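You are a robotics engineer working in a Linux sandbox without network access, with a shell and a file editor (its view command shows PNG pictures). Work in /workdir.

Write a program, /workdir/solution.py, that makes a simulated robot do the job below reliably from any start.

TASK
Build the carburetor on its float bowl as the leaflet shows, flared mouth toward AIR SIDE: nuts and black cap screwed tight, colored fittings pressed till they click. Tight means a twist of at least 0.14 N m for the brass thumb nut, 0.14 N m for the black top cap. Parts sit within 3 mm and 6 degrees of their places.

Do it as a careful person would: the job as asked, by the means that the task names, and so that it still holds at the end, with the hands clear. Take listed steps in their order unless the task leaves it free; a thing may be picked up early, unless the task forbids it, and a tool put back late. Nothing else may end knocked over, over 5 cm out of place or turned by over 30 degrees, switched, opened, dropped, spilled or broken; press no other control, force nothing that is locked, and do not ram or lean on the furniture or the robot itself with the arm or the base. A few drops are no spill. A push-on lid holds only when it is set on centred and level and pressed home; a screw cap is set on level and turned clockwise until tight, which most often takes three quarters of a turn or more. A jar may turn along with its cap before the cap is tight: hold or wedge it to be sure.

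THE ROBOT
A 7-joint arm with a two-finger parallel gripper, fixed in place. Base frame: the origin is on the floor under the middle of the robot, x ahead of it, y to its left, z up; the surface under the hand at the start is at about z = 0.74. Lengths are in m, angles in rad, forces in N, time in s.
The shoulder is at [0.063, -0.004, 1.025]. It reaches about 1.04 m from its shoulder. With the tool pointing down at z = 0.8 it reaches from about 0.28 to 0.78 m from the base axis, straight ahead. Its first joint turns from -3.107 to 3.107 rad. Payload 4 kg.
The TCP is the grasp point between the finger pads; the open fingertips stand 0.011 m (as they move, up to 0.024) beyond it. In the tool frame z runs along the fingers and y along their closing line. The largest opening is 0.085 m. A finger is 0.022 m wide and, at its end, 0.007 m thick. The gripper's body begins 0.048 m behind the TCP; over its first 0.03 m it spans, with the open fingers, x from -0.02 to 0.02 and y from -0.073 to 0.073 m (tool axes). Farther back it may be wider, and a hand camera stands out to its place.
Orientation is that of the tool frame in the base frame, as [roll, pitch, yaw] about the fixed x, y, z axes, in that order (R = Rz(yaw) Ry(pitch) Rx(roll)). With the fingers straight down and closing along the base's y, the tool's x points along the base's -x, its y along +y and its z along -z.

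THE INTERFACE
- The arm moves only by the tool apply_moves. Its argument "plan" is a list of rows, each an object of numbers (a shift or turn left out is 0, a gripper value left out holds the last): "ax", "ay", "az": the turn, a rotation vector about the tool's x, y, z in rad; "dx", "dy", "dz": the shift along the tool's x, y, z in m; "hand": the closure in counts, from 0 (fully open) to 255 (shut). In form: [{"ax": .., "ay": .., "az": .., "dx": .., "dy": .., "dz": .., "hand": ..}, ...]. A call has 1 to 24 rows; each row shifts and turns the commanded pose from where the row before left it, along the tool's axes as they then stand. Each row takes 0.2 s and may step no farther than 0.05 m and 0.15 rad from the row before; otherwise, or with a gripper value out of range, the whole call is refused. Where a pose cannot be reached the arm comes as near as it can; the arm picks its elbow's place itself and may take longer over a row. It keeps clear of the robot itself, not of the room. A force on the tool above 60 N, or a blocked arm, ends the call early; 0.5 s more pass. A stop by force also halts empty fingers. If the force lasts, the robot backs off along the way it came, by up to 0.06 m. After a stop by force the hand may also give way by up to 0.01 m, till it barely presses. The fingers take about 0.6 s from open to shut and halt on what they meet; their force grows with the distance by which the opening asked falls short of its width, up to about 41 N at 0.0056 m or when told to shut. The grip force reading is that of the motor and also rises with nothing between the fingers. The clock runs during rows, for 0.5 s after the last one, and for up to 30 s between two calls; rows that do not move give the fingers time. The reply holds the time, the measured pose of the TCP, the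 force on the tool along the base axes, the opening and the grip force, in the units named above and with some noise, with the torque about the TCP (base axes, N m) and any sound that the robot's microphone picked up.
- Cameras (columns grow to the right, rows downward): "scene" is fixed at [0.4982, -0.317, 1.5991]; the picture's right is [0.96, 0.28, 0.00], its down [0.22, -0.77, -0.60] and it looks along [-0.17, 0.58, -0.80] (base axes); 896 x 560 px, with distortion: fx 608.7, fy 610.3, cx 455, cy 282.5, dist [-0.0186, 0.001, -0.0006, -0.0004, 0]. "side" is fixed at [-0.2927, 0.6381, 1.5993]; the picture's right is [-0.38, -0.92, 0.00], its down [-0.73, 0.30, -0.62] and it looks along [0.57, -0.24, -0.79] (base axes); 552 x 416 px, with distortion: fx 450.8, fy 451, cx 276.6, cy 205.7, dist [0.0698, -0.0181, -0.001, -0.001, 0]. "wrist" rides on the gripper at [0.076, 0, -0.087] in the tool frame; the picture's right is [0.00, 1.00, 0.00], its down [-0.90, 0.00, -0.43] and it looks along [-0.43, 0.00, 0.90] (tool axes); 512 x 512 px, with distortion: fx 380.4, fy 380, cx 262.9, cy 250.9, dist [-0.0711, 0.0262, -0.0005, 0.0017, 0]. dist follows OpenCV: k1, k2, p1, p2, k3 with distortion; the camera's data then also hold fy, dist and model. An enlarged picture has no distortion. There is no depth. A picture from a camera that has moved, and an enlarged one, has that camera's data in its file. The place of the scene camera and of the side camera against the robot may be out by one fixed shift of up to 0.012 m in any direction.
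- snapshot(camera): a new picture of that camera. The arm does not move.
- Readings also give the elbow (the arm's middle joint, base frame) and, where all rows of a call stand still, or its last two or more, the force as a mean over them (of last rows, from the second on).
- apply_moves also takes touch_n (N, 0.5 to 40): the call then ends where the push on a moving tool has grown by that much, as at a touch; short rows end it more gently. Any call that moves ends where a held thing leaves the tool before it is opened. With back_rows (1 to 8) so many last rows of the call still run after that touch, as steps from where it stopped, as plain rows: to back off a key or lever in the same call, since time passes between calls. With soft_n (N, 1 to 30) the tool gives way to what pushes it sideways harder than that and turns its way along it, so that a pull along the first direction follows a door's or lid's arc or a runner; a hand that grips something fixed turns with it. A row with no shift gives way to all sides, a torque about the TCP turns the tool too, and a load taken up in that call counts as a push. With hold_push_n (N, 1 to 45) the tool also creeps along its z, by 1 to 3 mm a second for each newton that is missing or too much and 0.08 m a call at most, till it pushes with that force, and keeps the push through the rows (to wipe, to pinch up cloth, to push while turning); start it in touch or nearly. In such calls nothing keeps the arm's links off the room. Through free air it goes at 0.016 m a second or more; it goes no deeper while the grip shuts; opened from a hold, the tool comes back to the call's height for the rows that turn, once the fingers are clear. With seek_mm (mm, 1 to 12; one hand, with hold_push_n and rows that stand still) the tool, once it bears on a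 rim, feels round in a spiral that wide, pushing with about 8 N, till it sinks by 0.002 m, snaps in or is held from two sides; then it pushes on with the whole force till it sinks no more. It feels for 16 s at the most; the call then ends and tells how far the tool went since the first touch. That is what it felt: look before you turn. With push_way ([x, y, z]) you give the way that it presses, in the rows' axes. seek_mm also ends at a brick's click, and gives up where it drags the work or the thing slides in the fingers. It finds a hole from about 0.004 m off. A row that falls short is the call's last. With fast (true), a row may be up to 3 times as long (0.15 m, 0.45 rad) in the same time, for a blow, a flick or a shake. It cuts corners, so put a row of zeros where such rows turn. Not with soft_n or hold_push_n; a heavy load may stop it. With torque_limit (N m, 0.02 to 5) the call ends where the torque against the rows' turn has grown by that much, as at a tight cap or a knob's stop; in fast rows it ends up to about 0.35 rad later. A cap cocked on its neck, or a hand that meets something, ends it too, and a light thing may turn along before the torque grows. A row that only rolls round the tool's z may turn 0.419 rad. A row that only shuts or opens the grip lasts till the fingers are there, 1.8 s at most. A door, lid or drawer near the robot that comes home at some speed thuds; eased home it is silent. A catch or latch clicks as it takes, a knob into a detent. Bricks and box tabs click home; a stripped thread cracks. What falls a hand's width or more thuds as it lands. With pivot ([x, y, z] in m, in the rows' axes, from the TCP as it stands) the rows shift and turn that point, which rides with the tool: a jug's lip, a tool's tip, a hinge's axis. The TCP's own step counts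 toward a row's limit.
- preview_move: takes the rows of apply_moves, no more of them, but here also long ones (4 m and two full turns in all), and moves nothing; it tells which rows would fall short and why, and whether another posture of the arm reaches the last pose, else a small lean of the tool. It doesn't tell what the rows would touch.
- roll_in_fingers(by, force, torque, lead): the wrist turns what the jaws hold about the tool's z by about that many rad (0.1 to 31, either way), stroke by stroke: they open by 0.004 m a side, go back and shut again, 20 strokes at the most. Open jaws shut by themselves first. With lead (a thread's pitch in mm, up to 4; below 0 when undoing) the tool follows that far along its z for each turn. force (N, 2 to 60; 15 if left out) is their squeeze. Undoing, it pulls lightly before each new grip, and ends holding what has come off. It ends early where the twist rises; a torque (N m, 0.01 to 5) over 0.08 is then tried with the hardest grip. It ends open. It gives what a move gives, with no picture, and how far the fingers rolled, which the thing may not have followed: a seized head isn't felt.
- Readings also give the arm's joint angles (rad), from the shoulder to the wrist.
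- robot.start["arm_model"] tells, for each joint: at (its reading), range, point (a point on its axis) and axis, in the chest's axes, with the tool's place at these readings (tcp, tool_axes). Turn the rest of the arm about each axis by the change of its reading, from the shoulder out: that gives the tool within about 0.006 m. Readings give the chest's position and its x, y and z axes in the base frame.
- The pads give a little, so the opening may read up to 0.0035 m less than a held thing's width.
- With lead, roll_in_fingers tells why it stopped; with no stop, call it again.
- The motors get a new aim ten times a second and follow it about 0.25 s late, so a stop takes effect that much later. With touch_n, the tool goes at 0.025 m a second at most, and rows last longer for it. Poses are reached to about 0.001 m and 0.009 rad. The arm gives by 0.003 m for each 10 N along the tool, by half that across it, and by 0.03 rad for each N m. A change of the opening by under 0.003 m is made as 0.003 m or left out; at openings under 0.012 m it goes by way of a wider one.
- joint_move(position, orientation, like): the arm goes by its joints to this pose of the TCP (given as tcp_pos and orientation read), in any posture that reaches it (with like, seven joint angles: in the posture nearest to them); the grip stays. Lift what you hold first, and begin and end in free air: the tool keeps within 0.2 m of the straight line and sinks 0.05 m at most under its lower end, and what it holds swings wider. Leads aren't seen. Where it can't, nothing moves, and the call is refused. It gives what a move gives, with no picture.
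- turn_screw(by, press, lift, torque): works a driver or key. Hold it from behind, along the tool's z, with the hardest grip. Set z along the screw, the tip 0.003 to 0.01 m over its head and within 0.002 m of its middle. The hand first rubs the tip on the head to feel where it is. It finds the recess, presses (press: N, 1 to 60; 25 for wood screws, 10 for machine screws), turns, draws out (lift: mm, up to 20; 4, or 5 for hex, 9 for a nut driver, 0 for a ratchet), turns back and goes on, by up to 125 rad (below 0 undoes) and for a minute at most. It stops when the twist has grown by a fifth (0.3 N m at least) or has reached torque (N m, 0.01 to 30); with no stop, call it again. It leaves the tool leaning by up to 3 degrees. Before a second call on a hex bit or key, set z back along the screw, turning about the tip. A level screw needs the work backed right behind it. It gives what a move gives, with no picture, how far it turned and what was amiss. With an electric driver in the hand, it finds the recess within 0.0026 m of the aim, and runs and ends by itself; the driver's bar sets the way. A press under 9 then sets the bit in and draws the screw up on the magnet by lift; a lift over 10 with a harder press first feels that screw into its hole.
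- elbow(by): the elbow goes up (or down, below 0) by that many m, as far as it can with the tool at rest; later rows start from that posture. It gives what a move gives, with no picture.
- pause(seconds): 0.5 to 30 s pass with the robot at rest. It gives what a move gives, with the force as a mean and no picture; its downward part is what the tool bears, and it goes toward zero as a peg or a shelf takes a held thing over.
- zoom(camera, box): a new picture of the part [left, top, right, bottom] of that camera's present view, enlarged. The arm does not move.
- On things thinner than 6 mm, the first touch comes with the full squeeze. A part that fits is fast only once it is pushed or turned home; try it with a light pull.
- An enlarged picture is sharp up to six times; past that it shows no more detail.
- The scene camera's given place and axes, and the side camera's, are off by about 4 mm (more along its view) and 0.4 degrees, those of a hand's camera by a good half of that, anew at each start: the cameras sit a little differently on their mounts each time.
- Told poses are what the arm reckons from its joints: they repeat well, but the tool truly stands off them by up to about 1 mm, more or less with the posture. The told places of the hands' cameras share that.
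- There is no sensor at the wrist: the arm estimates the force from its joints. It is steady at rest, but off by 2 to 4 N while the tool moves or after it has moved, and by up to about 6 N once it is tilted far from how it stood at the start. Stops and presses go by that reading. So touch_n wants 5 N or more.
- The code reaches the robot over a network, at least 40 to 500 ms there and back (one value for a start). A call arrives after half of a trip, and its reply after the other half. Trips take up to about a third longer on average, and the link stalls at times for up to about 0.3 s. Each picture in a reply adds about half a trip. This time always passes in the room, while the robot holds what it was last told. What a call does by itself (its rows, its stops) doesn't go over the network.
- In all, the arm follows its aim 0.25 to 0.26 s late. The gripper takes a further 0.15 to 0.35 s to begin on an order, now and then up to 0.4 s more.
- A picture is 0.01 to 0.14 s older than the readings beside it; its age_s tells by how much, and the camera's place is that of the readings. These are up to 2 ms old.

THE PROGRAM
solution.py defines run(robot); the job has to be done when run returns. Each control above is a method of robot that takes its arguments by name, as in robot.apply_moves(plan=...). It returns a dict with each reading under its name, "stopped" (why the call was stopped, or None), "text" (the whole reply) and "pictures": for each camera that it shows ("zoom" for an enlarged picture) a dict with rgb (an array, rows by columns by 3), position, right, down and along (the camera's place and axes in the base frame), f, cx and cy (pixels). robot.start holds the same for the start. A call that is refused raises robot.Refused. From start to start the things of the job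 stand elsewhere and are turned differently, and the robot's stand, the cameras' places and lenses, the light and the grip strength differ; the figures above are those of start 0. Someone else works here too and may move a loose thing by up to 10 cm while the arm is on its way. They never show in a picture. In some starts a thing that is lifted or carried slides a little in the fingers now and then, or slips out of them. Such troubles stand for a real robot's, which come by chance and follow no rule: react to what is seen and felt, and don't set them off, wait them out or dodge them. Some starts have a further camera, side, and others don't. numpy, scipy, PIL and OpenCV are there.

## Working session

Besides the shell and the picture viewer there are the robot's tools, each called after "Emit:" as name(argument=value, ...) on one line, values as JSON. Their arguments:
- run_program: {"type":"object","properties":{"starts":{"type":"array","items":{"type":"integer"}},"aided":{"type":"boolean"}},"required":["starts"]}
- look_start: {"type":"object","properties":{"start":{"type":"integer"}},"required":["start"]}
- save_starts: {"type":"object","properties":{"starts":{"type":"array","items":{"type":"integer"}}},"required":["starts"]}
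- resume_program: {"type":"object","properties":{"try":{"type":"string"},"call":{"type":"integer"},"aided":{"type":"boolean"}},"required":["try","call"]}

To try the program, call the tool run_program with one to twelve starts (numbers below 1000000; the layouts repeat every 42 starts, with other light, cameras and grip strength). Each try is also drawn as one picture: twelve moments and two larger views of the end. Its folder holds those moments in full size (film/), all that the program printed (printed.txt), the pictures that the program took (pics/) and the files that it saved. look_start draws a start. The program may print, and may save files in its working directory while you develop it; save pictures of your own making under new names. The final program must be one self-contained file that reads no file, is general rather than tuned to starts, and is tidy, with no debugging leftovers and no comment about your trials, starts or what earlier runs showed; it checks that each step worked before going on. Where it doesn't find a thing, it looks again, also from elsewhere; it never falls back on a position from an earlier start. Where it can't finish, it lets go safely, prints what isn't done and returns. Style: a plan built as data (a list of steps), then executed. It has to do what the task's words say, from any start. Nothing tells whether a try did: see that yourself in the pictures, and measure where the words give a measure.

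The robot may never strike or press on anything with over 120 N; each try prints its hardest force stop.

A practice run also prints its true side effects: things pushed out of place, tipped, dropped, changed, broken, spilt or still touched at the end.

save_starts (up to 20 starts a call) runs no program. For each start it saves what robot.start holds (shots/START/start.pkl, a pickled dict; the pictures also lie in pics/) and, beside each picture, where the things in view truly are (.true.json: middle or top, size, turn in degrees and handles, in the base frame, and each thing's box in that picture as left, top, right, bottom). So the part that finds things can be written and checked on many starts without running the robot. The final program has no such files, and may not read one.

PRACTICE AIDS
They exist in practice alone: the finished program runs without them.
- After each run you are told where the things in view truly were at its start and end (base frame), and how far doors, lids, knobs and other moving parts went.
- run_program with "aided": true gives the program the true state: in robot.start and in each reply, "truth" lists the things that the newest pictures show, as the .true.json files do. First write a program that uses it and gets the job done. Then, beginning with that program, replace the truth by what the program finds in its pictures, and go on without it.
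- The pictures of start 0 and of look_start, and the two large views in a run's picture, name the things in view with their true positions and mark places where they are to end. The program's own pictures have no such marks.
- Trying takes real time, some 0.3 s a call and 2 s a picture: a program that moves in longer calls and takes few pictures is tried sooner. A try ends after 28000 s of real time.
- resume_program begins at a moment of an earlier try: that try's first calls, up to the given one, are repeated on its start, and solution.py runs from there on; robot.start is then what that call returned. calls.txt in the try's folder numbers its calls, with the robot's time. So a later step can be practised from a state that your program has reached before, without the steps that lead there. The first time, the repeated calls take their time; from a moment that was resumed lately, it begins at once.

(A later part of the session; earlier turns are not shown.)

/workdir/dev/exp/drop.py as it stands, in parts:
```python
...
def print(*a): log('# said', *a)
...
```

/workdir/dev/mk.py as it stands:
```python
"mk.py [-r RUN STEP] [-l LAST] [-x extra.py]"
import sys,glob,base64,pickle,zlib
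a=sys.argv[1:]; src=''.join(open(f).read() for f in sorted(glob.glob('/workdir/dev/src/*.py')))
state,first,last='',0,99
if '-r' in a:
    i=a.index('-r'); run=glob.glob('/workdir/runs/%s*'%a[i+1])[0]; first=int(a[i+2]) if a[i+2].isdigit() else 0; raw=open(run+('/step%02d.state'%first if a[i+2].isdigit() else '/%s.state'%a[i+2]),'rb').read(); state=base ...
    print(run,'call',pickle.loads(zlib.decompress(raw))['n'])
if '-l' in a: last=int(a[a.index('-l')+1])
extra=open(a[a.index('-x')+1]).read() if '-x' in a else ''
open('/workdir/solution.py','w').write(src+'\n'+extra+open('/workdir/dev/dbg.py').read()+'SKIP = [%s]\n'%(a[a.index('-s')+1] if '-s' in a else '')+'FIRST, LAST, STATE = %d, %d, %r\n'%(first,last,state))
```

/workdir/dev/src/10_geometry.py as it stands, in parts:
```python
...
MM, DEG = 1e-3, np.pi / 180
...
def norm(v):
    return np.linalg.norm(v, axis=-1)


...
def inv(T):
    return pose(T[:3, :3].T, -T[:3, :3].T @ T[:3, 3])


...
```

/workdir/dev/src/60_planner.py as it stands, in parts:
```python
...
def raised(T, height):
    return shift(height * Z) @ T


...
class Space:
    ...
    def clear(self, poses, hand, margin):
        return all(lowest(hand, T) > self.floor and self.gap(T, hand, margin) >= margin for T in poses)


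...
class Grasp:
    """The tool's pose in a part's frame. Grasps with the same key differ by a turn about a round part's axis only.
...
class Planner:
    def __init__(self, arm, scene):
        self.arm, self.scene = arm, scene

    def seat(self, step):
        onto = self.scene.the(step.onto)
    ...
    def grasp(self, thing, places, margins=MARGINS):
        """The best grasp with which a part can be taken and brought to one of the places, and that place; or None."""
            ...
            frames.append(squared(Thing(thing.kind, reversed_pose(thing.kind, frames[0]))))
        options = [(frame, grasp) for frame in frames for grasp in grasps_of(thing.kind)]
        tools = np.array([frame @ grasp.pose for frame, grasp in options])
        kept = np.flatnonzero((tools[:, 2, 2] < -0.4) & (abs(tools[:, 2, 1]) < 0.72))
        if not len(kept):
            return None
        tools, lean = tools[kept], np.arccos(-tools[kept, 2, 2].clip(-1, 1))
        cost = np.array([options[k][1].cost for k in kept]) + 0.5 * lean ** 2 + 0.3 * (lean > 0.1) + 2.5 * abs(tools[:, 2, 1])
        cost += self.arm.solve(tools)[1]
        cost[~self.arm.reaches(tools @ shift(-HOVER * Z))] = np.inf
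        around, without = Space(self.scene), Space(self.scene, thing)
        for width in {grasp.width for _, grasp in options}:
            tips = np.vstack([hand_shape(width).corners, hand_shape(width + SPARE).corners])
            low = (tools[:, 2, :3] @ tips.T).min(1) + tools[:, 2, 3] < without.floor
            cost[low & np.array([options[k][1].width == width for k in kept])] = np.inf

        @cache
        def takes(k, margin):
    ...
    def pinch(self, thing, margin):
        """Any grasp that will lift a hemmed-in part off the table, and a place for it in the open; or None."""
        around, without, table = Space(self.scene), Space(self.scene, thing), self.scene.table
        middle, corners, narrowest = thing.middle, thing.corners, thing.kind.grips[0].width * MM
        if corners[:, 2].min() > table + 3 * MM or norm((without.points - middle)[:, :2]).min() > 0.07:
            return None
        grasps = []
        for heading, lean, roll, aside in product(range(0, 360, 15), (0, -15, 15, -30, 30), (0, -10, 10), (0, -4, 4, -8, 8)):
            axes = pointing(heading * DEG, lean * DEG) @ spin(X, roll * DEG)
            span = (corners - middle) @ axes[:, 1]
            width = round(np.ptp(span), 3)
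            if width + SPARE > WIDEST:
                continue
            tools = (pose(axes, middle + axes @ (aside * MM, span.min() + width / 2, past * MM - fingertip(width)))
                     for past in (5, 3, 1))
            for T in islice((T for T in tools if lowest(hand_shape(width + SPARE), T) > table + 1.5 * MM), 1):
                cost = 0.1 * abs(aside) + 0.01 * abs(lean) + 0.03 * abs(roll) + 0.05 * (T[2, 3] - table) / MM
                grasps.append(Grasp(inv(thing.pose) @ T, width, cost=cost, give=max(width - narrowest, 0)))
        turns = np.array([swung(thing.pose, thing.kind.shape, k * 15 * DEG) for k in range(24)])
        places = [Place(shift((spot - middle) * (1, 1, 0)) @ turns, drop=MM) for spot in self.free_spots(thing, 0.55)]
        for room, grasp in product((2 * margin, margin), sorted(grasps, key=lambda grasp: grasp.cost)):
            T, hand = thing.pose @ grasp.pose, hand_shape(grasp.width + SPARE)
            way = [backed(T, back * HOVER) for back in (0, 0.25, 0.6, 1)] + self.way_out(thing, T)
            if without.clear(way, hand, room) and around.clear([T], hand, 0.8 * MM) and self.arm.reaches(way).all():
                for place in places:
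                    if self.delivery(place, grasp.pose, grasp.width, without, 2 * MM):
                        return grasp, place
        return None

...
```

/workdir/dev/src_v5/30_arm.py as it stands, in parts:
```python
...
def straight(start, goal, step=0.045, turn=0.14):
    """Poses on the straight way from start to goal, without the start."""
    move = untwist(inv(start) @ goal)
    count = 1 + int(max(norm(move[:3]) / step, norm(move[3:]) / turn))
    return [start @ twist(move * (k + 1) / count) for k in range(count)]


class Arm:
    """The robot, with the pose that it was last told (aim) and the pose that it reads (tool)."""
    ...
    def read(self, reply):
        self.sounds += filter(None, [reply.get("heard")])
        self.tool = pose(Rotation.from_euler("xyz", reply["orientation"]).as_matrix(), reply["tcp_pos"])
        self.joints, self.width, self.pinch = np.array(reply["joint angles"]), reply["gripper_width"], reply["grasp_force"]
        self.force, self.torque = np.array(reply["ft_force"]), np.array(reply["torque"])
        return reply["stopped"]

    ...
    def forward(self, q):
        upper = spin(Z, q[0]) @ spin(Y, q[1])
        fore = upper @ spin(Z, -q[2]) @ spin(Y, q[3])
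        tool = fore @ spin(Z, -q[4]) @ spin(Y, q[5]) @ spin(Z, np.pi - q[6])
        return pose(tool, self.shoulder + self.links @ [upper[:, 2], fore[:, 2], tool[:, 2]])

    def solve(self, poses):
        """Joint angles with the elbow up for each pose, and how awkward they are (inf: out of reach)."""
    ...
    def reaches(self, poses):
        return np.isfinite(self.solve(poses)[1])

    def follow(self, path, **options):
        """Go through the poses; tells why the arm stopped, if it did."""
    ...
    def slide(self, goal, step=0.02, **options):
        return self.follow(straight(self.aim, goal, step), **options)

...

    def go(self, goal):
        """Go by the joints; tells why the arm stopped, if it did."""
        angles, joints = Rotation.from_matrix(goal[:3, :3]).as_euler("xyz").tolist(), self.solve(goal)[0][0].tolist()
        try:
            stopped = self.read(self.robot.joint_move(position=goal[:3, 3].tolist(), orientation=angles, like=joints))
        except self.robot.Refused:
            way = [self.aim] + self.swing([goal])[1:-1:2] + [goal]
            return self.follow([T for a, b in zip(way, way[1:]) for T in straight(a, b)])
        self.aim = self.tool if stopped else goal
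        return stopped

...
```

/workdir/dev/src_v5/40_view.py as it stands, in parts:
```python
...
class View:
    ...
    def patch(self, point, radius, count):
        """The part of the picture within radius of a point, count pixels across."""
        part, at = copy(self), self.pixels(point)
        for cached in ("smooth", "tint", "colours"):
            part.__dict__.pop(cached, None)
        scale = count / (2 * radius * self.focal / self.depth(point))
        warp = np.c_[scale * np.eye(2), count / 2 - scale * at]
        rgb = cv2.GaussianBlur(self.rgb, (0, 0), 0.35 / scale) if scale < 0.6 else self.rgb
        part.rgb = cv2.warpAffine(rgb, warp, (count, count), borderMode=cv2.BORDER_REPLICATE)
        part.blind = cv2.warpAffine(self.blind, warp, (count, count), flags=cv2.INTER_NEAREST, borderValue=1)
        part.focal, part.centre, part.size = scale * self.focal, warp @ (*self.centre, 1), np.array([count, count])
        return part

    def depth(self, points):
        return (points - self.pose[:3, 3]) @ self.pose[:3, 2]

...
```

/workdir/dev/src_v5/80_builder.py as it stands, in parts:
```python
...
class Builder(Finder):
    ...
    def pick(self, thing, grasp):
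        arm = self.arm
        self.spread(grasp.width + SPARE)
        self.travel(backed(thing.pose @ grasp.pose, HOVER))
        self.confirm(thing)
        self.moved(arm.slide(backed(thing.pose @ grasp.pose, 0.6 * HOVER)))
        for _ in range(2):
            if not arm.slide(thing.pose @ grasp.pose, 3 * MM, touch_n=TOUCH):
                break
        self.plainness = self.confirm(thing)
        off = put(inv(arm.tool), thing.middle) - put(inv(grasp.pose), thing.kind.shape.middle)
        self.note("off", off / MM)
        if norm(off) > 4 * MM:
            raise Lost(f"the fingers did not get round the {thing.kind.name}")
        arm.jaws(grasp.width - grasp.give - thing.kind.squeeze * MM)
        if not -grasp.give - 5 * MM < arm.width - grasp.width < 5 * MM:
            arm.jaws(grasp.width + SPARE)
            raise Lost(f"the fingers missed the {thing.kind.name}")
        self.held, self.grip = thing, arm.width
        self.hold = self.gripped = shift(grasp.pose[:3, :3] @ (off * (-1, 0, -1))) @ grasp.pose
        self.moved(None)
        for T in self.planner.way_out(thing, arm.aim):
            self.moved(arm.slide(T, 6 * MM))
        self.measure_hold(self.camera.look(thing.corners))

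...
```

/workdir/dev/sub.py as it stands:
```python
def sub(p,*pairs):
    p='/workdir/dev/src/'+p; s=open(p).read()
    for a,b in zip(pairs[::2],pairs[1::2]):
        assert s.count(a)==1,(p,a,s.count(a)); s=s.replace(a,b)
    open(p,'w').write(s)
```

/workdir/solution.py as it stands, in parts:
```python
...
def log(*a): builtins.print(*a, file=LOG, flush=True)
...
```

```bash
cd /workdir && for f in runs/0[3-6]*/log.txt; do grep -A1 "joint_move REFUSED" $f | awk -v f=$f 'BEGIN{RS="--\n"} {print f, $0}' | tr '\n' ' ' | sed 's/runs\//\nruns\//g'; done | grep REFUSED | python3 -c "
import sys,re
import numpy as np
n=0;big=0
for l in sys.stdin:
    m=re.findall(r'\[([-0-9. ]+)\]',l)
    if len(m)<2: continue
    try: a,b=[np.array(x.split(),float) for x in m[:2]]
    except: continue
    if len(a)!=7 or len(b)!=7: continue
    n+=1
    if abs(a-b).max()>2:
        big+=1; print(l.split()[0],a,b,l[l.rfind(m[1])+len(m[1]):][:150].strip())
print(n,big)
" | cut -c1-260 | tail -50
```

```text
runs/056_start173/log.txt [ 1.   1.1  0.   1.3  0.9  1.5 -2.5] [ 1.   0.6 -0.   1.8  1.   0.4  2.1] ]   423 apply {'n': 24} z=106.7 F=[ 1.7 -0.6  0.4] tz=0.090 w=22.1 g=42
runs/056_start174/log.txt [ 1.5  1.2  0.   1.2  0.9  1.5 -2.5] [1.3 0.8 0.  1.7 0.9 0.6 1.4] ]   405 apply {'n': 24} z=35.3 F=[ 3.1  1.9 -0.2] tz=-0.200 w=21.6 g=42
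runs/056_start174/log.txt [ 1.3  0.7  0.   1.8  1.   1.4 -2.5] [ 0.7  0.6 -0.   1.6  0.5  1.3  0.8] ]   942 apply {'n': 24} z=187.2 F=[2.1 2.3 0. ] tz=-0.470 w=16.0 g=29
runs/056_start175/log.txt [ 1.8  1.   0.   1.6  1.   1.3 -2.5] [ 1.4  1.  -0.   1.   0.5  0.9  2.1] ]   178 apply {'n': 24} z=86.9 F=[-0.9 -1.4 -3.5] tz=0.340 w=22.0 g=42
runs/056_start175/log.txt [ 1.5  0.7  0.   1.8  1.   1.4 -2.5] [ 0.5  0.6 -0.   1.6  0.5  1.2  0.9] ]   946 apply {'n': 24} z=182.9 F=[ 3.5 -1.3 -0.9] tz=-0.050 w=16.0 g=30
runs/056_start176/log.txt [-0.5  0.8 -0.   1.5 -0.8  1.5  2.5] [ 0.9  0.3 -0.   2.2 -1.   0.4 -2. ] ]   201 apply {'n': 24} z=181.2 F=[ 1.5  1.2 -2. ] tz=0.020 w=21.9 g=39
runs/056_start179/log.txt [ 1.7  1.   0.   1.3  0.9  1.5 -2.5] [1.5 0.7 0.  1.5 0.7 0.7 1.7] ]   178 apply {'n': 24} z=103.8 F=[1.5 1.6 2.5] tz=0.150 w=22.1 g=27
runs/056_start179/log.txt [ 1.7  1.   0.   1.3  0.9  1.5 -2.5] [ 1.6  1.3 -0.   0.2  0.6  1.6  1.5] ]   476 apply {'n': 24} z=106.9 F=[-1.9  2.1  0.3] tz=-0.110 w=21.5 g=27
runs/056_start180/log.txt [ 1.5  1.1  0.   1.3  0.9  1.5 -2.5] [ 1.3  0.7 -0.   1.6  0.8  0.7  1.5] ]   466 apply {'n': 24} z=106.4 F=[ 0.2  2.  -1.9] tz=-0.020 w=22.0 g=42
runs/056_start181/log.txt [ 1.6  1.1  0.   1.3  0.9  1.5 -2.5] [ 1.6  0.5 -0.   2.1  0.9  0.8  1.3] ]   394 apply {'n': 24} z=133.0 F=[-0.2 -1.3 -0.5] tz=0.480 w=21.5 g=39
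runs/056_start181/log.txt [ 1.3  0.7  0.   1.8  1.   1.4 -2.5] [ 0.3  0.3 -0.   2.   0.8  0.7  1.4] ]   971 apply {'n': 24} z=176.0 F=[-0.9 -2.1  1. ] tz=0.370 w=15.6 g=28
runs/056_start182/log.txt [ 1.8  1.1  0.   1.1  0.9  1.6 -2.3] [ 1.2  0.7 -0.   1.6  0.6  0.4  2.3] ]   205 apply {'n': 24} z=83.7 F=[0.  0.1 0.1] tz=-0.050 w=22.0 g=33
runs/056_start182/log.txt [ 1.6  0.7  0.   1.8  1.   1.4 -2.5] [ 0.4  0.3 -0.   2.   0.8  0.7  1.4] ]   1162 apply {'n': 24} z=176.4 F=[ 1.6 -0.7 -0.6] tz=-0.280 w=16.0 g=35
runs/056_start183/log.txt [ 1.7  1.1  0.   1.3  0.9  1.5 -2.5] [ 1.3  0.8 -0.   1.3  0.4  0.5  2.5] ]   196 apply {'n': 24} z=66.5 F=[-0.3 -0.4  1.2] tz=0.280 w=21.9 g=36
runs/056_start183/log.txt [ 1.7  1.2  0.   1.2  0.9  1.4 -2.5] [ 1.5  0.8 -0.   1.7  0.9  0.6  1.4] ]   439 apply {'n': 24} z=36.8 F=[-0.2 -1.6  0.9] tz=0.620 w=21.9 g=36
runs/061_start121/log.txt [1.9 0.6 0.  2.  1.1 0.5 1.2] [ 1.5  0.6  0.   1.7 -0.2  0.6 -2.3] ]   444 apply {'n': 24} z=81.3 F=[0.6 1.9 1.1] tz=0.020 w=32.8 g=0
runs/061_start121/log.txt [ 1.6  1.1  0.   1.3  0.9  1.5 -2.5] [ 1.4  0.6 -0.6  1.9  1.3  0.8  1.2] ]   457 apply {'n': 24} z=103.0 F=[ 0.1  2.9 -0.5] tz=-0.260 w=22.0 g=47
runs/061_start121/log.txt [ 1.4  0.7  0.   1.8  1.   1.4 -2.5] [ 0.3  0.3 -0.1  2.   0.8  0.7  1.4] ]   1039 apply {'n': 24} z=175.5 F=[-0.3  2.7  0.9] tz=-0.360 w=15.7 g=34
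runs/061_start145/log.txt [ 0.8  1.1  0.   1.3  0.9  1.5 -2.5] [ 0.2  0.5 -0.   2.   0.6  0.9  0.8] ]   444 apply {'n': 24} z=125.9 F=[ 2.2  2.4 -1.6] tz=-0.050 w=21.6 g=36
runs/061_start201/log.txt [ 1.9  1.1  0.   1.2  0.9  1.6 -2.4] [ 1.5  0.6 -0.   1.8  1.   0.4  2.2] ]   214 apply {'n': 24} z=106.1 F=[ 0.4 -2.7  0.7] tz=0.340 w=21.8 g=20
runs/061_start201/log.txt [ 1.8  1.3  0.   1.   0.9  1.5 -2.4] [1.6 0.8 0.  1.7 0.9 0.6 1.4] ]   553 apply {'n': 24} z=45.1 F=[ 0.7 -2.7  1.3] tz=0.360 w=21.5 g=20
runs/062_start208/log.txt [ 1.4  0.7  0.   1.8  1.   1.4 -2.5] [ 0.6  0.3 -0.   2.   0.8  0.7  1.4] ]   946 apply {'n': 24} z=177.0 F=[ 0.3 -0.1 -1. ] tz=0.070 w=15.9 g=31
runs/062_start210/log.txt [ 1.2  1.2  0.   0.7 -0.5  1.4 -2.8] [ 1.4  1.1 -0.   0.8  0.   1.3 -0.1] ]   169 apply {'n': 24} z=42.7 F=[-1.7  0.8 -2.6] tz=-0.090 w=22.1 g=40
runs/062_start211/log.txt [ 1.6  1.2  0.   1.2  0.9  1.5 -2.5] [ 1.3  0.9 -0.   1.4  0.6  1.   1. ] ]   447 apply {'n': 24} z=38.6 F=[-2.2  0.9 -0.2] tz=0.240 w=21.9 g=34
runs/062_start212/log.txt [ 1.8  1.2  0.   1.2  0.9  1.5 -2.5] [ 1.6  0.8 -0.   1.7  0.9  0.6  1.4] ]   188 apply {'n': 24} z=35.6 F=[-1.   0.5 -1.6] tz=-0.170 w=21.6 g=39
runs/062_start212/log.txt [ 0.   1.   0.   1.4 -1.   1.4  2.4] [ 0.1  0.6  0.   1.9 -0.8  0.8 -1.1] ]   926 apply {'n': 24} z=124.8 F=[-0.3 -2.2 -0.3] tz=-0.420 w=15.2 g=25
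runs/062_start213/log.txt [ 1.7  1.2  0.   1.2  0.9  1.5 -2.5] [1.4 0.8 0.  1.7 0.9 0.6 1.4] ]   455 apply {'n': 24} z=38.0 F=[ 4.9  0.7 -1.8] tz=-0.010 w=22.1 g=36
runs/062_start214/log.txt [ 1.7  1.1  0.   1.3  0.9  1.5 -2.5] [ 1.4  0.8 -0.   1.3  0.6  0.8  1.7] ]   205 apply {'n': 24} z=104.0 F=[-0.3  1.5 -0.4] tz=-0.010 w=21.9 g=34
runs/062_start215/log.txt [ 1.   1.   0.   1.4  0.9  1.5 -2.5] [ 0.6  0.6 -0.   1.9  0.2  1.2  0.3] ]   207 apply {'n': 24} z=118.9 F=[-1.2  1.5 -0.5] tz=0.060 w=21.7 g=42
runs/062_start215/log.txt [ 1.   1.   0.   1.4  0.8  1.5 -2.5] [ 0.9  0.6 -0.   1.8  1.   0.4  2.1] ]   459 apply {'n': 24} z=104.3 F=[-1.2  3.5 -2. ] tz=-0.120 w=22.0 g=42
runs/062_start216/log.txt [ 1.5  1.2  0.   1.2  0.9  1.5 -2.5] [1.3 0.8 0.  1.7 0.9 0.6 1.3] ]   432 apply {'n': 24} z=37.8 F=[-1.9 -0.1 -3.4] tz=0.410 w=21.5 g=42
runs/062_start218/log.txt [ 0.9  1.   0.   1.  -0.5  1.3 -2.7] [ 1.7  0.9 -0.   1.   0.   1.2  0.7] ]   190 apply {'n': 24} z=122.7 F=[-0.7 -0.3  0.2] tz=0.010 w=22.1 g=32
runs/063_start215/log.txt [-0.8  0.8 -0.   1.3 -0.5  1.7  2.5] [1.4 0.4 0.  2.2 1.3 0.8 0.7] ]   785 apply {'n': 24} z=165.8 F=[-0.3  2.8  0.5] tz=-0.160 w=15.5 g=43
runs/065_start209/log.txt [ 2.   0.6  0.   2.   1.1  1.1 -2.5] [ 0.6  0.6 -0.1  2.  -1.1  1.1  2.5] ]   797 apply {'n': 24} z=99.4 F=[-1.4  1.   1. ] tz=0.170 w=85.3 g=0
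runs/067_start220/log.txt [-0.5  1.3 -0.   0.6 -0.7  1.9  2.9] [-0.2  0.9 -0.   1.3 -0.7  1.4 -0.8] ]   188 apply {'n': 24} z=136.0 F=[-1.7  1.1  3.5] tz=-0.140 w=31.8 g=39
runs/067_start222/log.txt [-0.6  1.5 -0.   0.4 -0.7  1.9  2.9] [-0.6  1.1 -0.   1.1 -0.7  1.4 -0.9] ]   175 apply {'n': 24} z=57.0 F=[ 1.5 -1.5 -1.3] tz=0.430 w=31.6 g=29
runs/067_start227/log.txt [-1.4  1.5 -0.   0.4 -0.7  1.9  2.9] [-1.4  1.1 -0.   1.1 -0.6  1.5 -0.7] ]   300 apply {'n': 24} z=55.5 F=[-4.9  2.6  0.4] tz=-0.680 w=31.9 g=33
runs/067_start227/log.txt [-0.5  1.  -0.   1.3  0.9  1.5 -2.4] [-0.8  0.7 -0.   1.6  0.7  0.7  1.6] ]   324 apply {'n': 24} z=114.4 F=[-0.9  1.6 -2.3] tz=-0.110 w=31.5 g=34
runs/067_start229/log.txt [-1.3  0.6 -0.   1.8 -1.   0.4 -2.2] [-1.5  1.1 -0.   1.3 -0.7  1.6  2.5] ]   109 apply {'n': 24} z=103.8 F=[-0.4  3.5 -1.1] tz=-0.450 w=31.2 g=42
runs/067_start229/log.txt [-0.6  1.2 -0.   1.3  0.9  1.4 -2.5] [-0.9  0.7  0.   1.9  1.5  0.3  1.6] ]   156 apply {'n': 24} z=58.3 F=[ 1.9 -0.7  0.7] tz=-0.130 w=31.9 g=42
runs/067_start230/log.txt [0.1 1.1 0.  1.  0.5 1.2 2.6] [-0.1  1.   0.   1.1 -0.   1.1 -0.7] ]   155 apply {'n': 24} z=50.8 F=[-0.2 -0.5  0.5] tz=-0.090 w=31.4 g=21
runs/067_start230/log.txt [-0.4  1.1 -0.   1.  -0.5  1.2 -2.6] [-0.1  1.  -0.   1.1  0.   1.1  0. ] ]   194 apply {'n': 24} z=43.2 F=[ 0.3 -1.8 -1.7] tz=-0.270 w=31.1 g=22
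runs/068_start209/log.txt [1.8 0.6 0.  1.8 0.2 0.6 2.3] [ 1.7  0.7 -0.   1.5  0.   1.  -0.5] ]   693 apply {'n': 24} z=105.5 F=[-2.5 -2.1  2.4] tz=-0.090 w=85.3 g=0
runs/068_start209/log.txt [1.7 0.5 0.  1.7 0.2 1.  0.7] [ 1.5  0.4 -0.   2.   0.   0.8 -2.1] ]   1547 apply {'n': 24} z=145.3 F=[-1.3  1.4  1. ] tz=-0.080 w=85.3 g=0
runs/068_start215/log.txt [-0.3  0.8 -0.   1.5  0.8  1.5 -2.5] [-0.5  0.3 -0.   2.1  1.   0.6  1.9] ]   2677 apply {'n': 24} z=185.8 F=[-1.   0.9 -2.2] tz=0.060 w=47.7 g=21
runs/068_start229/log.txt [-0.4  0.8 -0.   1.5  0.8  1.5 -2.5] [-0.4  0.5 -0.   1.7  0.6  1.2  1. ] ]   438 apply {'n': 24} z=192.6 F=[2.3 0.7 0.9] tz=0.110 w=31.2 g=42
runs/068_start229/log.txt [-1.5  1.  -0.   1.3 -0.9  1.5  2.4] [-1.   0.5  0.   2.  -0.9  0.8 -1.4] ]   1066 apply {'n': 24} z=131.8 F=[1.5 2.2 2.4] tz=-0.090 w=20.4 g=33
runs/068_start229/log.txt [-1.1  1.3 -0.   0.3 -0.5  1.9 -2.9] [-0.8  0.9 -0.   1.5  1.3  0.8  1.4] ]   1176 apply {'n': 24} z=111.5 F=[ 0.4 -1.7  2.6] tz=0.100 w=48.0 g=20
runs/068_start229/log.txt [-0.5  1.2 -0.   1.2  0.9  1.5 -2.5] [-0.7  0.7  0.   1.9  1.4  0.3  1.7] ]   1201 apply {'n': 24} z=58.5 F=[ 0.4 -1.1  1.5] tz=0.000 w=47.5 g=17
446 167
```

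```bash
cd /workdir && ls runs/068_start229 | head -40; sed -n '1262,1296p' runs/068_start229/log.txt | cut -c1-200; sed -n '1195,1215p' runs/068_start229/calls.txt | cut -c1-250; cat dev/stub.py; sed -n '80,140p' dev/dbg.py
```

```text
calls.txt
drop1129.state
drop120.state
drop202.state
drop290.state
drop391.state
drop416.state
drop496.state
drop848.state
film
film.png
fits.pkl
line1073.state
line1099.state
line1183.state
line1207.state
line258.state
line444.state
line470.state
line60.state
line767.state
line791.state
line823.state
line91.state
log.txt
pics
printed.txt
solution.py
step02.state
step03.state
step07.state
step08.state
step09.state
step10.state
step11.state
step12.state
  - joint_move REFUSED it found no way there; nothing moved [-0.5  1.2 -0.   1.2  0.9  1.5 -2.5] [-0.7  0.7  0.   1.9  1.4  0.3  1.7]
  1201 apply {'n': 24} z=58.5 F=[ 0.4 -1.1  1.5] tz=0.000 w=47.5 g=17  
  1202 apply {'n': 24} z=41.5 F=[ 2.1 -0.1  1.2] tz=0.030 w=47.5 g=16  
  1203 apply {'n': 5} z=39.2 F=[2.6 0.1 2. ] tz=-0.180 w=47.5 g=17  
# hold 0.87 [ 0.3  0.3 -0.   0.1 -0.4  0.2]
#   err [ 0.2  0.9 -0. ] tilt 0/0 
  1205 apply {'n': 3} z=28.3 F=[ 1.7 -0.1  1.5] tz=-0.030 w=47.5 g=16  
# hold 0.84 [ 0.2  0.3 -0.   0.1 -0.5  0.1]
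#   err [-0.8  1.1 -0.3] tilt 0/0 
  1207 apply {'n': 1} z=26.1 F=[ 2.6 -2.2  1.7] tz=-0.310 w=47.5 g=16  
  1208 apply {'touch_n': 6, 'n': 3} z=24.9 F=[2.5 0.1 5.9] tz=-0.250 w=47.5 g=17  
# over 0.75
  1209 apply {'n': 1, 'hand': 88} z=24.9 F=[ 2.9 -0.8  1.6] tz=-0.240 w=55.9 g=0  
  1210 apply {'n': 6} z=45.0 F=[ 3.2 -1.   0.6] tz=-0.160 w=55.9 g=0  
# said black cap on the tower: no free way for the hand
# trouble no free way for the hand
  1211 apply {'n': 5} z=67.6 F=[ 0.6 -1.2  1.8] tz=-0.160 w=55.9 g=0  
# said black cap on the tower: no free way for the hand
# trouble no free way for the hand
  1212 apply {'n': 5} z=89.9 F=[ 1.9 -1.   0.3] tz=-0.270 w=55.9 g=0  
# said black cap on the tower: no free way for the hand
# trouble no free way for the hand
  1213 apply {'n': 5} z=111.8 F=[ 1.4 -1.4  1. ] tz=-0.210 w=55.9 g=0  
# said black cap on the tower: no free way for the hand
# trouble no free way for the hand
# said black cap on the tower: no free way for the hand
# trouble no free way for the hand
# said black cap on the tower: no free way for the hand
# trouble no free way for the hand
# said black cap on the tower: no free way for the hand
# trouble no free way for the hand
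# RESULT FAILED black cap on the tower the black top cap could not be mounted
# truth yellow vent cap [  0.5 -36.8] z [106, 131] tilt 0 yaw -103 bowl -90
# said Stopped: the black top cap could not be mounted. Not done: black cap on the tower; red boot on the cap.
cpu 551 calls 1213 wall 3178 {'apply_moves': array([254., 579.,   0.]), 'joint_move': array([ 485., 1590.,    0.]), 'snapshot': array([118.,  94., 118.]), 'zoom': array([348., 240., 348.]), 'pause': a
1195 2909.2 s apply_moves
1196 2909.2 s zoom
1197 2910.4 s apply_moves
1198 2911.4 s apply_moves
1199 2913.2 s apply_moves
1200 2913.3 s zoom
1201 2918.9 s apply_moves
1202 2924.3 s apply_moves
1203 2925.9 s apply_moves
1204 2925.9 s zoom
1205 2927.2 s apply_moves
1206 2927.2 s zoom
1207 2928.1 s apply_moves
1208 2929.3 s apply_moves
1209 2931.1 s apply_moves
1210 2932.9 s apply_moves
1211 2944.8 s apply_moves
1212 2956.5 s apply_moves
1213 2966.2 s apply_moves
"offline Builder from a saved state"
exec(open('/workdir/dev/rl.py').read())
class Robot:
    class Refused(Exception): pass
    def __init__(s, start): s.start = start
def load(run, name):
    st = pickle.loads(zlib.decompress(open(sorted(glob.glob('/workdir/runs/%s*' % run))[0] + '/' + name + '.state', 'rb').read()))
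    b = Builder(Robot(st['start'])); b.scene.things = [Thing(KN[k], *r) for k, *r in st['things']]
    vars(b.scene).update(st['scene']); vars(b.camera).update(st['cam']); vars(b.arm).update(st['arm']); vars(b).update(st['own'])
    b.held = None if st.get('held') is None else b.scene.things[st['held']]
    return b
def goto(b, T):
    b.arm.aim = b.arm.tool = T; b.arm.joints = b.arm.solve(T)[0][0]
Builder.bear_round = bear_round
_line_up = Builder.line_up
def line_up(self, place):
    r = _line_up(self, place); self.seat_ = r[0]; save(self, 'line%d' % TAP.n); return r
Builder.line_up = line_up
_run = run
def run(robot):
    global TAP, ST
    ST = pickle.loads(zlib.decompress(base64.b64decode(STATE))) if STATE else None
    TAP = Tap(robot, ST and ST['start'], ST['n'] if ST else 0)
    try: _run(TAP)
    except SystemError: pass
    except Exception: log(traceback.format_exc()); print(traceback.format_exc()[-300:])
    pickle.dump(FITS, open('fits.pkl', 'wb')); log('cpu %.0f' % time.process_time(), 'calls', TAP.n, 'wall %.0f' % (time.time() - T0), {k: np.round(v) for k, v in WALL.items()})
```

```bash
cd /workdir && cat dev/rl.py; python3 - <<'E'
import pickle,zlib,glob,numpy as np,re
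np.set_printoptions(precision=2,suppress=True,linewidth=200)
src=''.join(open(f).read() for f in sorted(glob.glob('/workdir/dev/src/*.py')))
exec(open('/workdir/dev/stub.py').read())
out=[]
for f in sorted(glob.glob('runs/06[1-8]*/line*.state')+glob.glob('runs/05[6-9]*/line*.state')):
    st=pickle.loads(zlib.decompress(open(f,'rb').read()))
    a=st['arm']; q=a['joints']
    arm=Arm.__new__(Arm); vars(arm).update(a)
    qp=arm.solve(a['tool'])[0][0]
    drop=arm.links[0]*(np.cos(qp[1])-np.cos(q[1]))
    out.append((drop,f,q,qp))
out.sort(key=lambda e:-e[0])
print(len(out))
for e in out[:14]: print('%.3f'%e[0],e[1],e[2],e[3])
E
```

```text
"load a run: views by Tap number"
import glob,pickle,json,zlib,numpy as np,cv2,os,re
exec(''.join(open(f).read() for f in sorted(glob.glob('/workdir/dev/src/*.py'))))
np.set_printoptions(precision=2,suppress=True,linewidth=200)
KN = {k.name: k for k in list(globals().values()) if isinstance(k, Kind)}
class Run:
    def __init__(s,name):
        s.dir=sorted(glob.glob('/workdir/runs/%s*'%name))[0]; s.fits=pickle.load(open(s.dir+'/fits.pkl','rb'))
        s.js={f:json.load(open(f)) for f in glob.glob(s.dir+'/pics/*.json') if 'true' not in f and ('zoom' in f or 'wrist' in f)}
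        s.poses={n:P for f in s.fits for n,P in f[5]}
        calls=[l.split() for l in open(s.dir+'/calls.txt') if l[0].isdigit()]
        txt=open(s.dir+'/log.txt').read(); logged={int(x) for x in re.findall(r'^  (\d+) ',txt,re.M)}; last=int(re.findall(r'calls (\d+)',txt)[-1])
        s.shots=[n for n in range(min(logged),last+1) if n not in logged]
        s.files=sorted(glob.glob(s.dir+'/pics/*.png'),key=lambda f:int(os.path.basename(f).split('_')[0]))
        s.files=[f for f in s.files if not os.path.basename(f).startswith('000')]; s.files=s.files[-len(s.shots):]
    def file(s,n): return s.files[s.shots.index(n)-len(s.shots)]
    def view(s,n):
        f=s.file(n); j=json.load(open(f[:-3]+'json')); j['rgb']=cv2.imread(f)[:,:,::-1].copy(); v=View(j)
        if n in s.poses: v.pose=s.poses[n]
        return v
    def state(s,name): return pickle.loads(zlib.decompress(open(s.dir+'/'+name+'.state','rb').read()))
def overlay(v,shape,T,col=(0,255,255)):
    im=v.rgb[:,:,::-1].copy(); sp,_=shape.edges(put(inv(T),v.pose[:3,3]))
    for p in v.pixels(put(T,sp)): cv2.circle(im,tuple(np.round(p*16).astype(int).tolist()),24,col,-1,cv2.LINE_AA,4)
    return im
614
0.082 runs/068_start229/line1207.state [-0.07  1.44  0.98  1.24 -0.05  1.2  -1.95] [-0.5   1.24 -0.    1.22  0.88  1.46 -2.55]
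0.064 runs/067_start229/line162.state [-0.18  1.4   0.88  1.25  0.07  1.19 -2.03] [-0.58  1.24 -0.    1.23  0.87  1.46 -2.55]
0.053 runs/062_start216/line437.state [ 1.88  1.36  0.81  1.25  0.13  1.19 -2.07] [ 1.5   1.23  0.    1.23  0.86  1.44 -2.55]
0.052 runs/056_start174/line410.state [ 1.88  1.37  0.79  1.25  0.15  1.19 -2.09] [ 1.51  1.24  0.    1.23  0.88  1.45 -2.56]
0.037 runs/062_start211/line452.state [ 1.87  1.33  0.69  1.22  0.26  1.21 -2.16] [ 1.55  1.24  0.    1.2   0.87  1.44 -2.54]
0.024 runs/067_start222/line180.state [-0.66  1.54 -0.68  0.39 -0.07  1.79  2.8 ] [-0.56  1.49 -0.    0.4  -0.7   1.85  2.94]
0.020 runs/067_start227/line305.state [-1.48  1.56 -0.68  0.34 -0.07  1.82  2.79] [-1.39  1.51 -0.    0.35 -0.7   1.87  2.91]
0.020 runs/067_start230/line161.state [-0.05  1.17 -0.45  1.02  0.95  1.34  2.45] [0.13 1.11 0.   1.04 0.55 1.18 2.62]
0.012 runs/062_start213/line460.state [ 1.88  1.26  0.42  1.24  0.52  1.27 -2.34] [ 1.68  1.23  0.    1.24  0.87  1.44 -2.55]
0.012 runs/056_start183/line444.state [ 1.88  1.26  0.42  1.24  0.52  1.28 -2.35] [ 1.68  1.23  0.    1.23  0.87  1.44 -2.56]
0.005 runs/067_start230/line198.state [-0.24  1.14  0.36  1.01 -0.85  1.33 -2.5 ] [-0.38  1.13 -0.    1.   -0.54  1.22 -2.64]
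0.002 runs/061_start201/line558.state [ 1.89  1.33  0.27  0.97  0.65  1.43 -2.3 ] [ 1.79  1.33  0.    0.96  0.89  1.53 -2.4 ]
0.002 runs/062_start213/line172.state [ 0.7   1.23 -0.05  1.28 -0.83  1.41  2.57] [ 0.73  1.22  0.    1.28 -0.87  1.43  2.6 ]
0.002 runs/062_start208/line172.state [ 0.64  1.23 -0.06  1.23 -0.81  1.41  2.52] [ 0.67  1.22  0.    1.23 -0.86  1.44  2.55]
```

```bash
cd /workdir && cp -r dev/src dev/src_068 && python3 - <<'E'
import sys; sys.path.insert(0,'dev')
from sub import sub
sub('40_view.py','scale = count / (2 * radius * self.focal / self.depth(point))','scale = count * max(self.depth(point), 0.02) / (2 * radius * self.focal)')
sub('30_arm.py','''    def go(self, goal):
        """Go by the joints; tells why the arm stopped, if it did."""''','''    def go(self, goal, whole=True):
        """Go by the joints, in two halves or else by rows if that is refused; tells why the arm stopped, if it did."""''',
'''            return self.follow([T for a, b in zip(way, way[1:]) for T in straight(a, b)])
''','''            middle = way[len(way) // 2]
            if whole and self.reaches(middle)[0]:
                return self.go(middle, False) or self.go(goal, False)
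            return self.follow([T for a, b in zip(way, way[1:]) for T in straight(a, b)])
''')
sub('60_planner.py','''        self.arm, self.scene = arm, scene

''','''        self.arm, self.scene, self.blocked = arm, scene, []

    def doubt(self, tools):
        """A cost for tool poses that are like one at which the fingers did not get round a part."""
        return sum(3 * ((norm((tools - T)[..., :3, 3]) < 20 * MM) & (abs(tools[..., :3, 1] @ T[:3, 1]) > 0.95)
                        & (tools[..., :3, 2] @ T[:3, 2] > 0.95)) for T in self.blocked)

''',
'''        cost += self.arm.solve(tools)[1]
        cost[~self''','''        cost += self.arm.solve(tools)[1] + self.doubt(tools)
        cost[~self''',
'''Grasp(inv(thing.pose) @ T, width, cost=cost, give''','''Grasp(inv(thing.pose) @ T, width, cost=cost + self.doubt(T), give''')
sub('80_builder.py','''        if norm(off) > 4 * MM:
            raise Lost''','''        if norm(off) > 4 * MM:
            self.planner.blocked.append(thing.pose @ grasp.pose)
            raise Lost''')
E
grep -n "^def norm\|^norm\|def between\|def unit" -A3 dev/src/10_geometry.py
cat > dev/x_halves.py <<'E'
import glob
src=''.join(open(f).read() for f in sorted(glob.glob('/workdir/dev/src/*.py')))
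src+='''
np.set_printoptions(precision=2,suppress=True,linewidth=200)
PAIRS=[([1.5,1.2,0,1.2,.9,1.5,-2.5],[1.3,.8,0,1.7,.9,.6,1.3]),([-0.5,1.2,0,1.2,.9,1.5,-2.5],[-.7,.7,0,1.9,1.4,.3,1.7]),
([-1.1,1.3,0,.3,-.5,1.9,-2.9],[-.8,.9,0,1.5,1.3,.8,1.4]),([1.4,.7,0,1.8,1.,1.4,-2.5],[.6,.3,0,2.,.8,.7,1.4]),
([1.2,1.2,0,.7,-.5,1.4,-2.8],[1.4,1.1,0,.8,0,1.3,-.1]),([1.,1.1,0,1.3,.9,1.5,-2.5],[1.,.6,0,1.8,1.,.4,2.1]),([-.6,1.5,0,.4,-.7,1.9,2.9],[-.6,1.1,0,1.1,-.7,1.4,-.9])]
class Tap:
    def __init__(s,r): s.r=r; s.start=r.start; s.Refused=r.Refused; s.log=[]
    def __getattr__(s,n):
        def call(**k):
            try: r=getattr(s.r,n)(**k)
            except s.Refused: s.log.append('R'); raise
            s.log.append(n[0]+('!' if r['stopped'] else '')); return r
        return call
def run(robot):
    t=Tap(robot); arm=Arm(t)
    arm.slide(raised(arm.aim,.1))
    for h in (0.,-.8,-1.6,-2.2): arm.go(arm.forward([h,.3,0,1.3,0,1.3,0]))
    for to,fr in PAIRS:
        to,fr=np.array(to),np.array(fr); d=-2.2-fr[0]; to[0]+=d; fr[0]+=d
        arm.go(arm.forward(fr)); arm.go(arm.forward(fr)); t.log.clear(); q0=arm.joints
        r=arm.go(arm.forward(to)); print(t.log,r,q0,arm.joints,to)
'''
open('/workdir/solution.py','w').write(src)
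E
python3 dev/x_halves.py
```

```text
30:def norm(v):
31-    return np.linalg.norm(v, axis=-1)
32-
33-
34:def unit(v):
35-    return np.asarray(v, float) / (norm(v)[..., None] + 1e-12)
36-
37-
--
42:def between(u, v):
43-    return np.arccos(np.clip((unit(u) * unit(v)).sum(-1), -1, 1))
44-
45-
```

View /workdir/start0/pics/000_side.png

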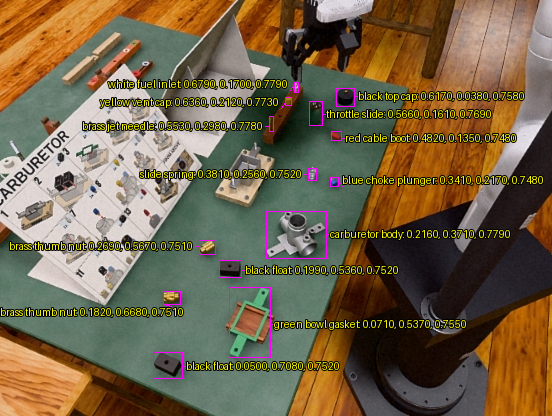

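Emit:
run_program(starts=[0], aided=true)

```text
start 0: the program ran to its end; ended at 173 s after 26 calls; force stops 2, the hardest at 60 N; side effects: none; picture: runs/069_start0/film.png
truly, at the start (base frame, m): black float middle [0.199, 0.536, 0.752], turned -26.0 degrees; black float middle [0.05, 0.708, 0.752], turned -46.0 degrees; green bowl gasket middle [0.071, 0.537, 0.755], turned -45.0 degrees; carburetor body middle [0.216, 0.371, 0.779], turned -81.0 degrees; throttle slide middle [0.566, 0.161, 0.769], turned 58.0 degrees; brass jet needle middle [0.553, 0.298, 0.778], turned -45.0 degrees; slide spring middle [0.381, 0.256, 0.752], turned 115.0 degrees; brass thumb nut middle [0.269, 0.567, 0.751], turned 107.0 degrees; brass thumb nut middle [0.182, 0.668, 0.751], turned -107.0 degrees; black top cap middle [0.617, 0.038, 0.758], turned -176.0 degrees; red cable boot middle [0.482, 0.135, 0.748], turned -155.0 degrees; blue choke plunger middle [0.341, 0.217, 0.748], turned -100.0 degrees; yellow vent cap middle [0.636, 0.212, 0.773], turned -45.0 degrees; white fuel inlet middle [0.679, 0.17, 0.779], turned -45.0 degrees
truly, at the end (base frame, m): black float middle [0.199, 0.536, 0.752], turned -26.0 degrees; black float middle [0.05, 0.708, 0.752], turned -46.0 degrees; green bowl gasket middle [0.071, 0.537, 0.755], turned -45.0 degrees; carburetor body middle [0.216, 0.371, 0.779], turned -81.0 degrees; throttle slide middle [0.566, 0.161, 0.769], turned 58.0 degrees; brass jet needle middle [0.553, 0.298, 0.778], turned -45.0 degrees; slide spring middle [0.381, 0.256, 0.752], turned 115.0 degrees; brass thumb nut middle [0.269, 0.567, 0.751], turned 107.0 degrees; brass thumb nut middle [0.182, 0.668, 0.751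], turned -107.0 degrees; black top cap middle [0.617, 0.038, 0.758], turned -176.0 degrees; red cable boot middle [0.482, 0.135, 0.748], turned -155.0 degrees; blue choke plunger middle [0.341, 0.217, 0.748], turned -100.0 degrees; yellow vent cap middle [0.636, 0.212, 0.773], turned -45.0 degrees; white fuel inlet middle [0.679, 0.17, 0.779], turned -45.0 degrees
['j'] None [-2.19  0.8   0.01  1.7   0.9   0.59  1.3 ] [-1.96  1.2   0.1   1.2   0.83  1.46 -2.45] [-2.   1.2  0.   1.2  0.9  1.5 -2.5]
['j'] None [-2.18  0.7   0.04  1.9   1.38  0.28  1.71] [-1.96  1.2   0.08  1.21  0.84  1.46 -2.47] [-2.   1.2  0.   1.2  0.9  1.5 -2.5]
['j'] None [-2.22  0.9  -0.03  1.5   1.31  0.82  1.4 ] [-2.5   1.29 -0.02  0.31 -0.47  1.89 -2.9 ] [-2.5  1.3  0.   0.3 -0.5  1.9 -2.9]
['j'] None [-2.18  0.3   0.03  2.    0.79  0.69  1.41] [-1.36  0.7   0.07  1.8   0.98  1.36 -2.47] [-1.4  0.7  0.   1.8  1.   1.4 -2.5]
['j!'] the force on the tool passed its limit at 60 N (the readings are from after the stop); the commanded pose is now the measured one [-2.2   1.04  0.01  0.89 -0.01  1.21 -0.09] [-2.2   1.08  0.05  0.84 -0.15  1.27 -1.05] [-2.4  1.2  0.   0.7 -0.5  1.4 -2.8]
['j'] None [-2.2   0.6  -0.    1.8   1.    0.4   2.11] [-2.15  1.1   0.1   1.3   0.83  1.45 -2.45] [-2.2  1.1  0.   1.3  0.9  1.5 -2.5]
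['j'] None [-2.21  1.1  -0.01  1.1  -0.69  1.39 -0.91] [-2.21  1.5  -0.07  0.41 -0.64  1.89  2.89] [-2.2  1.5  0.   0.4 -0.7  1.9  2.9]
```

View /workdir/runs/069_start0/film.png

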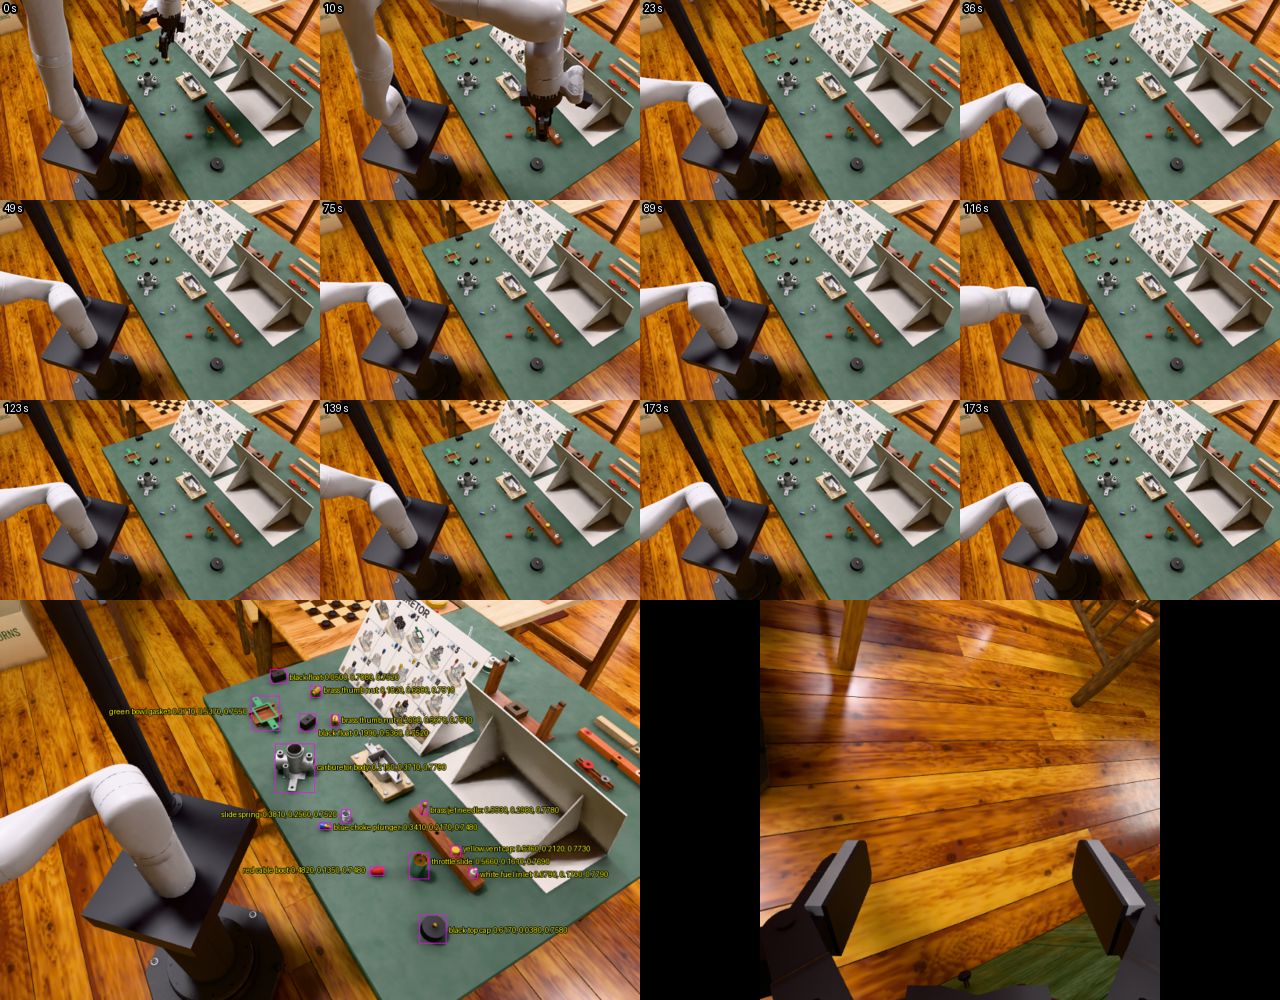

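```bash
cd /workdir && cat runs/069_start0/calls.txt | cut -c1-200; python3 dev/mk.py && tail -3 solution.py | cut -c1-100
```

```text
1 1.9 s apply_moves
2 9.6 s joint_move
3 12.6 s joint_move
4 15.6 s joint_move
5 18.3 s joint_move
6 23.0 s joint_move
7 24.0 s joint_move
8 35.8 s joint_move
9 48.8 s joint_move
10 49.8 s joint_move
11 62.8 s joint_move
12 74.9 s joint_move
13 76.0 s joint_move
14 89.3 s joint_move
15 102.7 s joint_move
16 103.7 s joint_move
17 115.8 s joint_move
18 123.4 s joint_move
19 124.7 s joint_move
20 129.1 s joint_move
21 139.2 s joint_move
22 140.2 s joint_move
23 154.3 s joint_move
24 159.8 s joint_move
25 160.8 s joint_move
26 172.8 s joint_move
    pickle.dump(FITS, open('fits.pkl', 'wb')); log('cpu %.0f' % time.process_time(), 'calls', TAP.n,
SKIP = []
FIRST, LAST, STATE = 0, 99, ''
```

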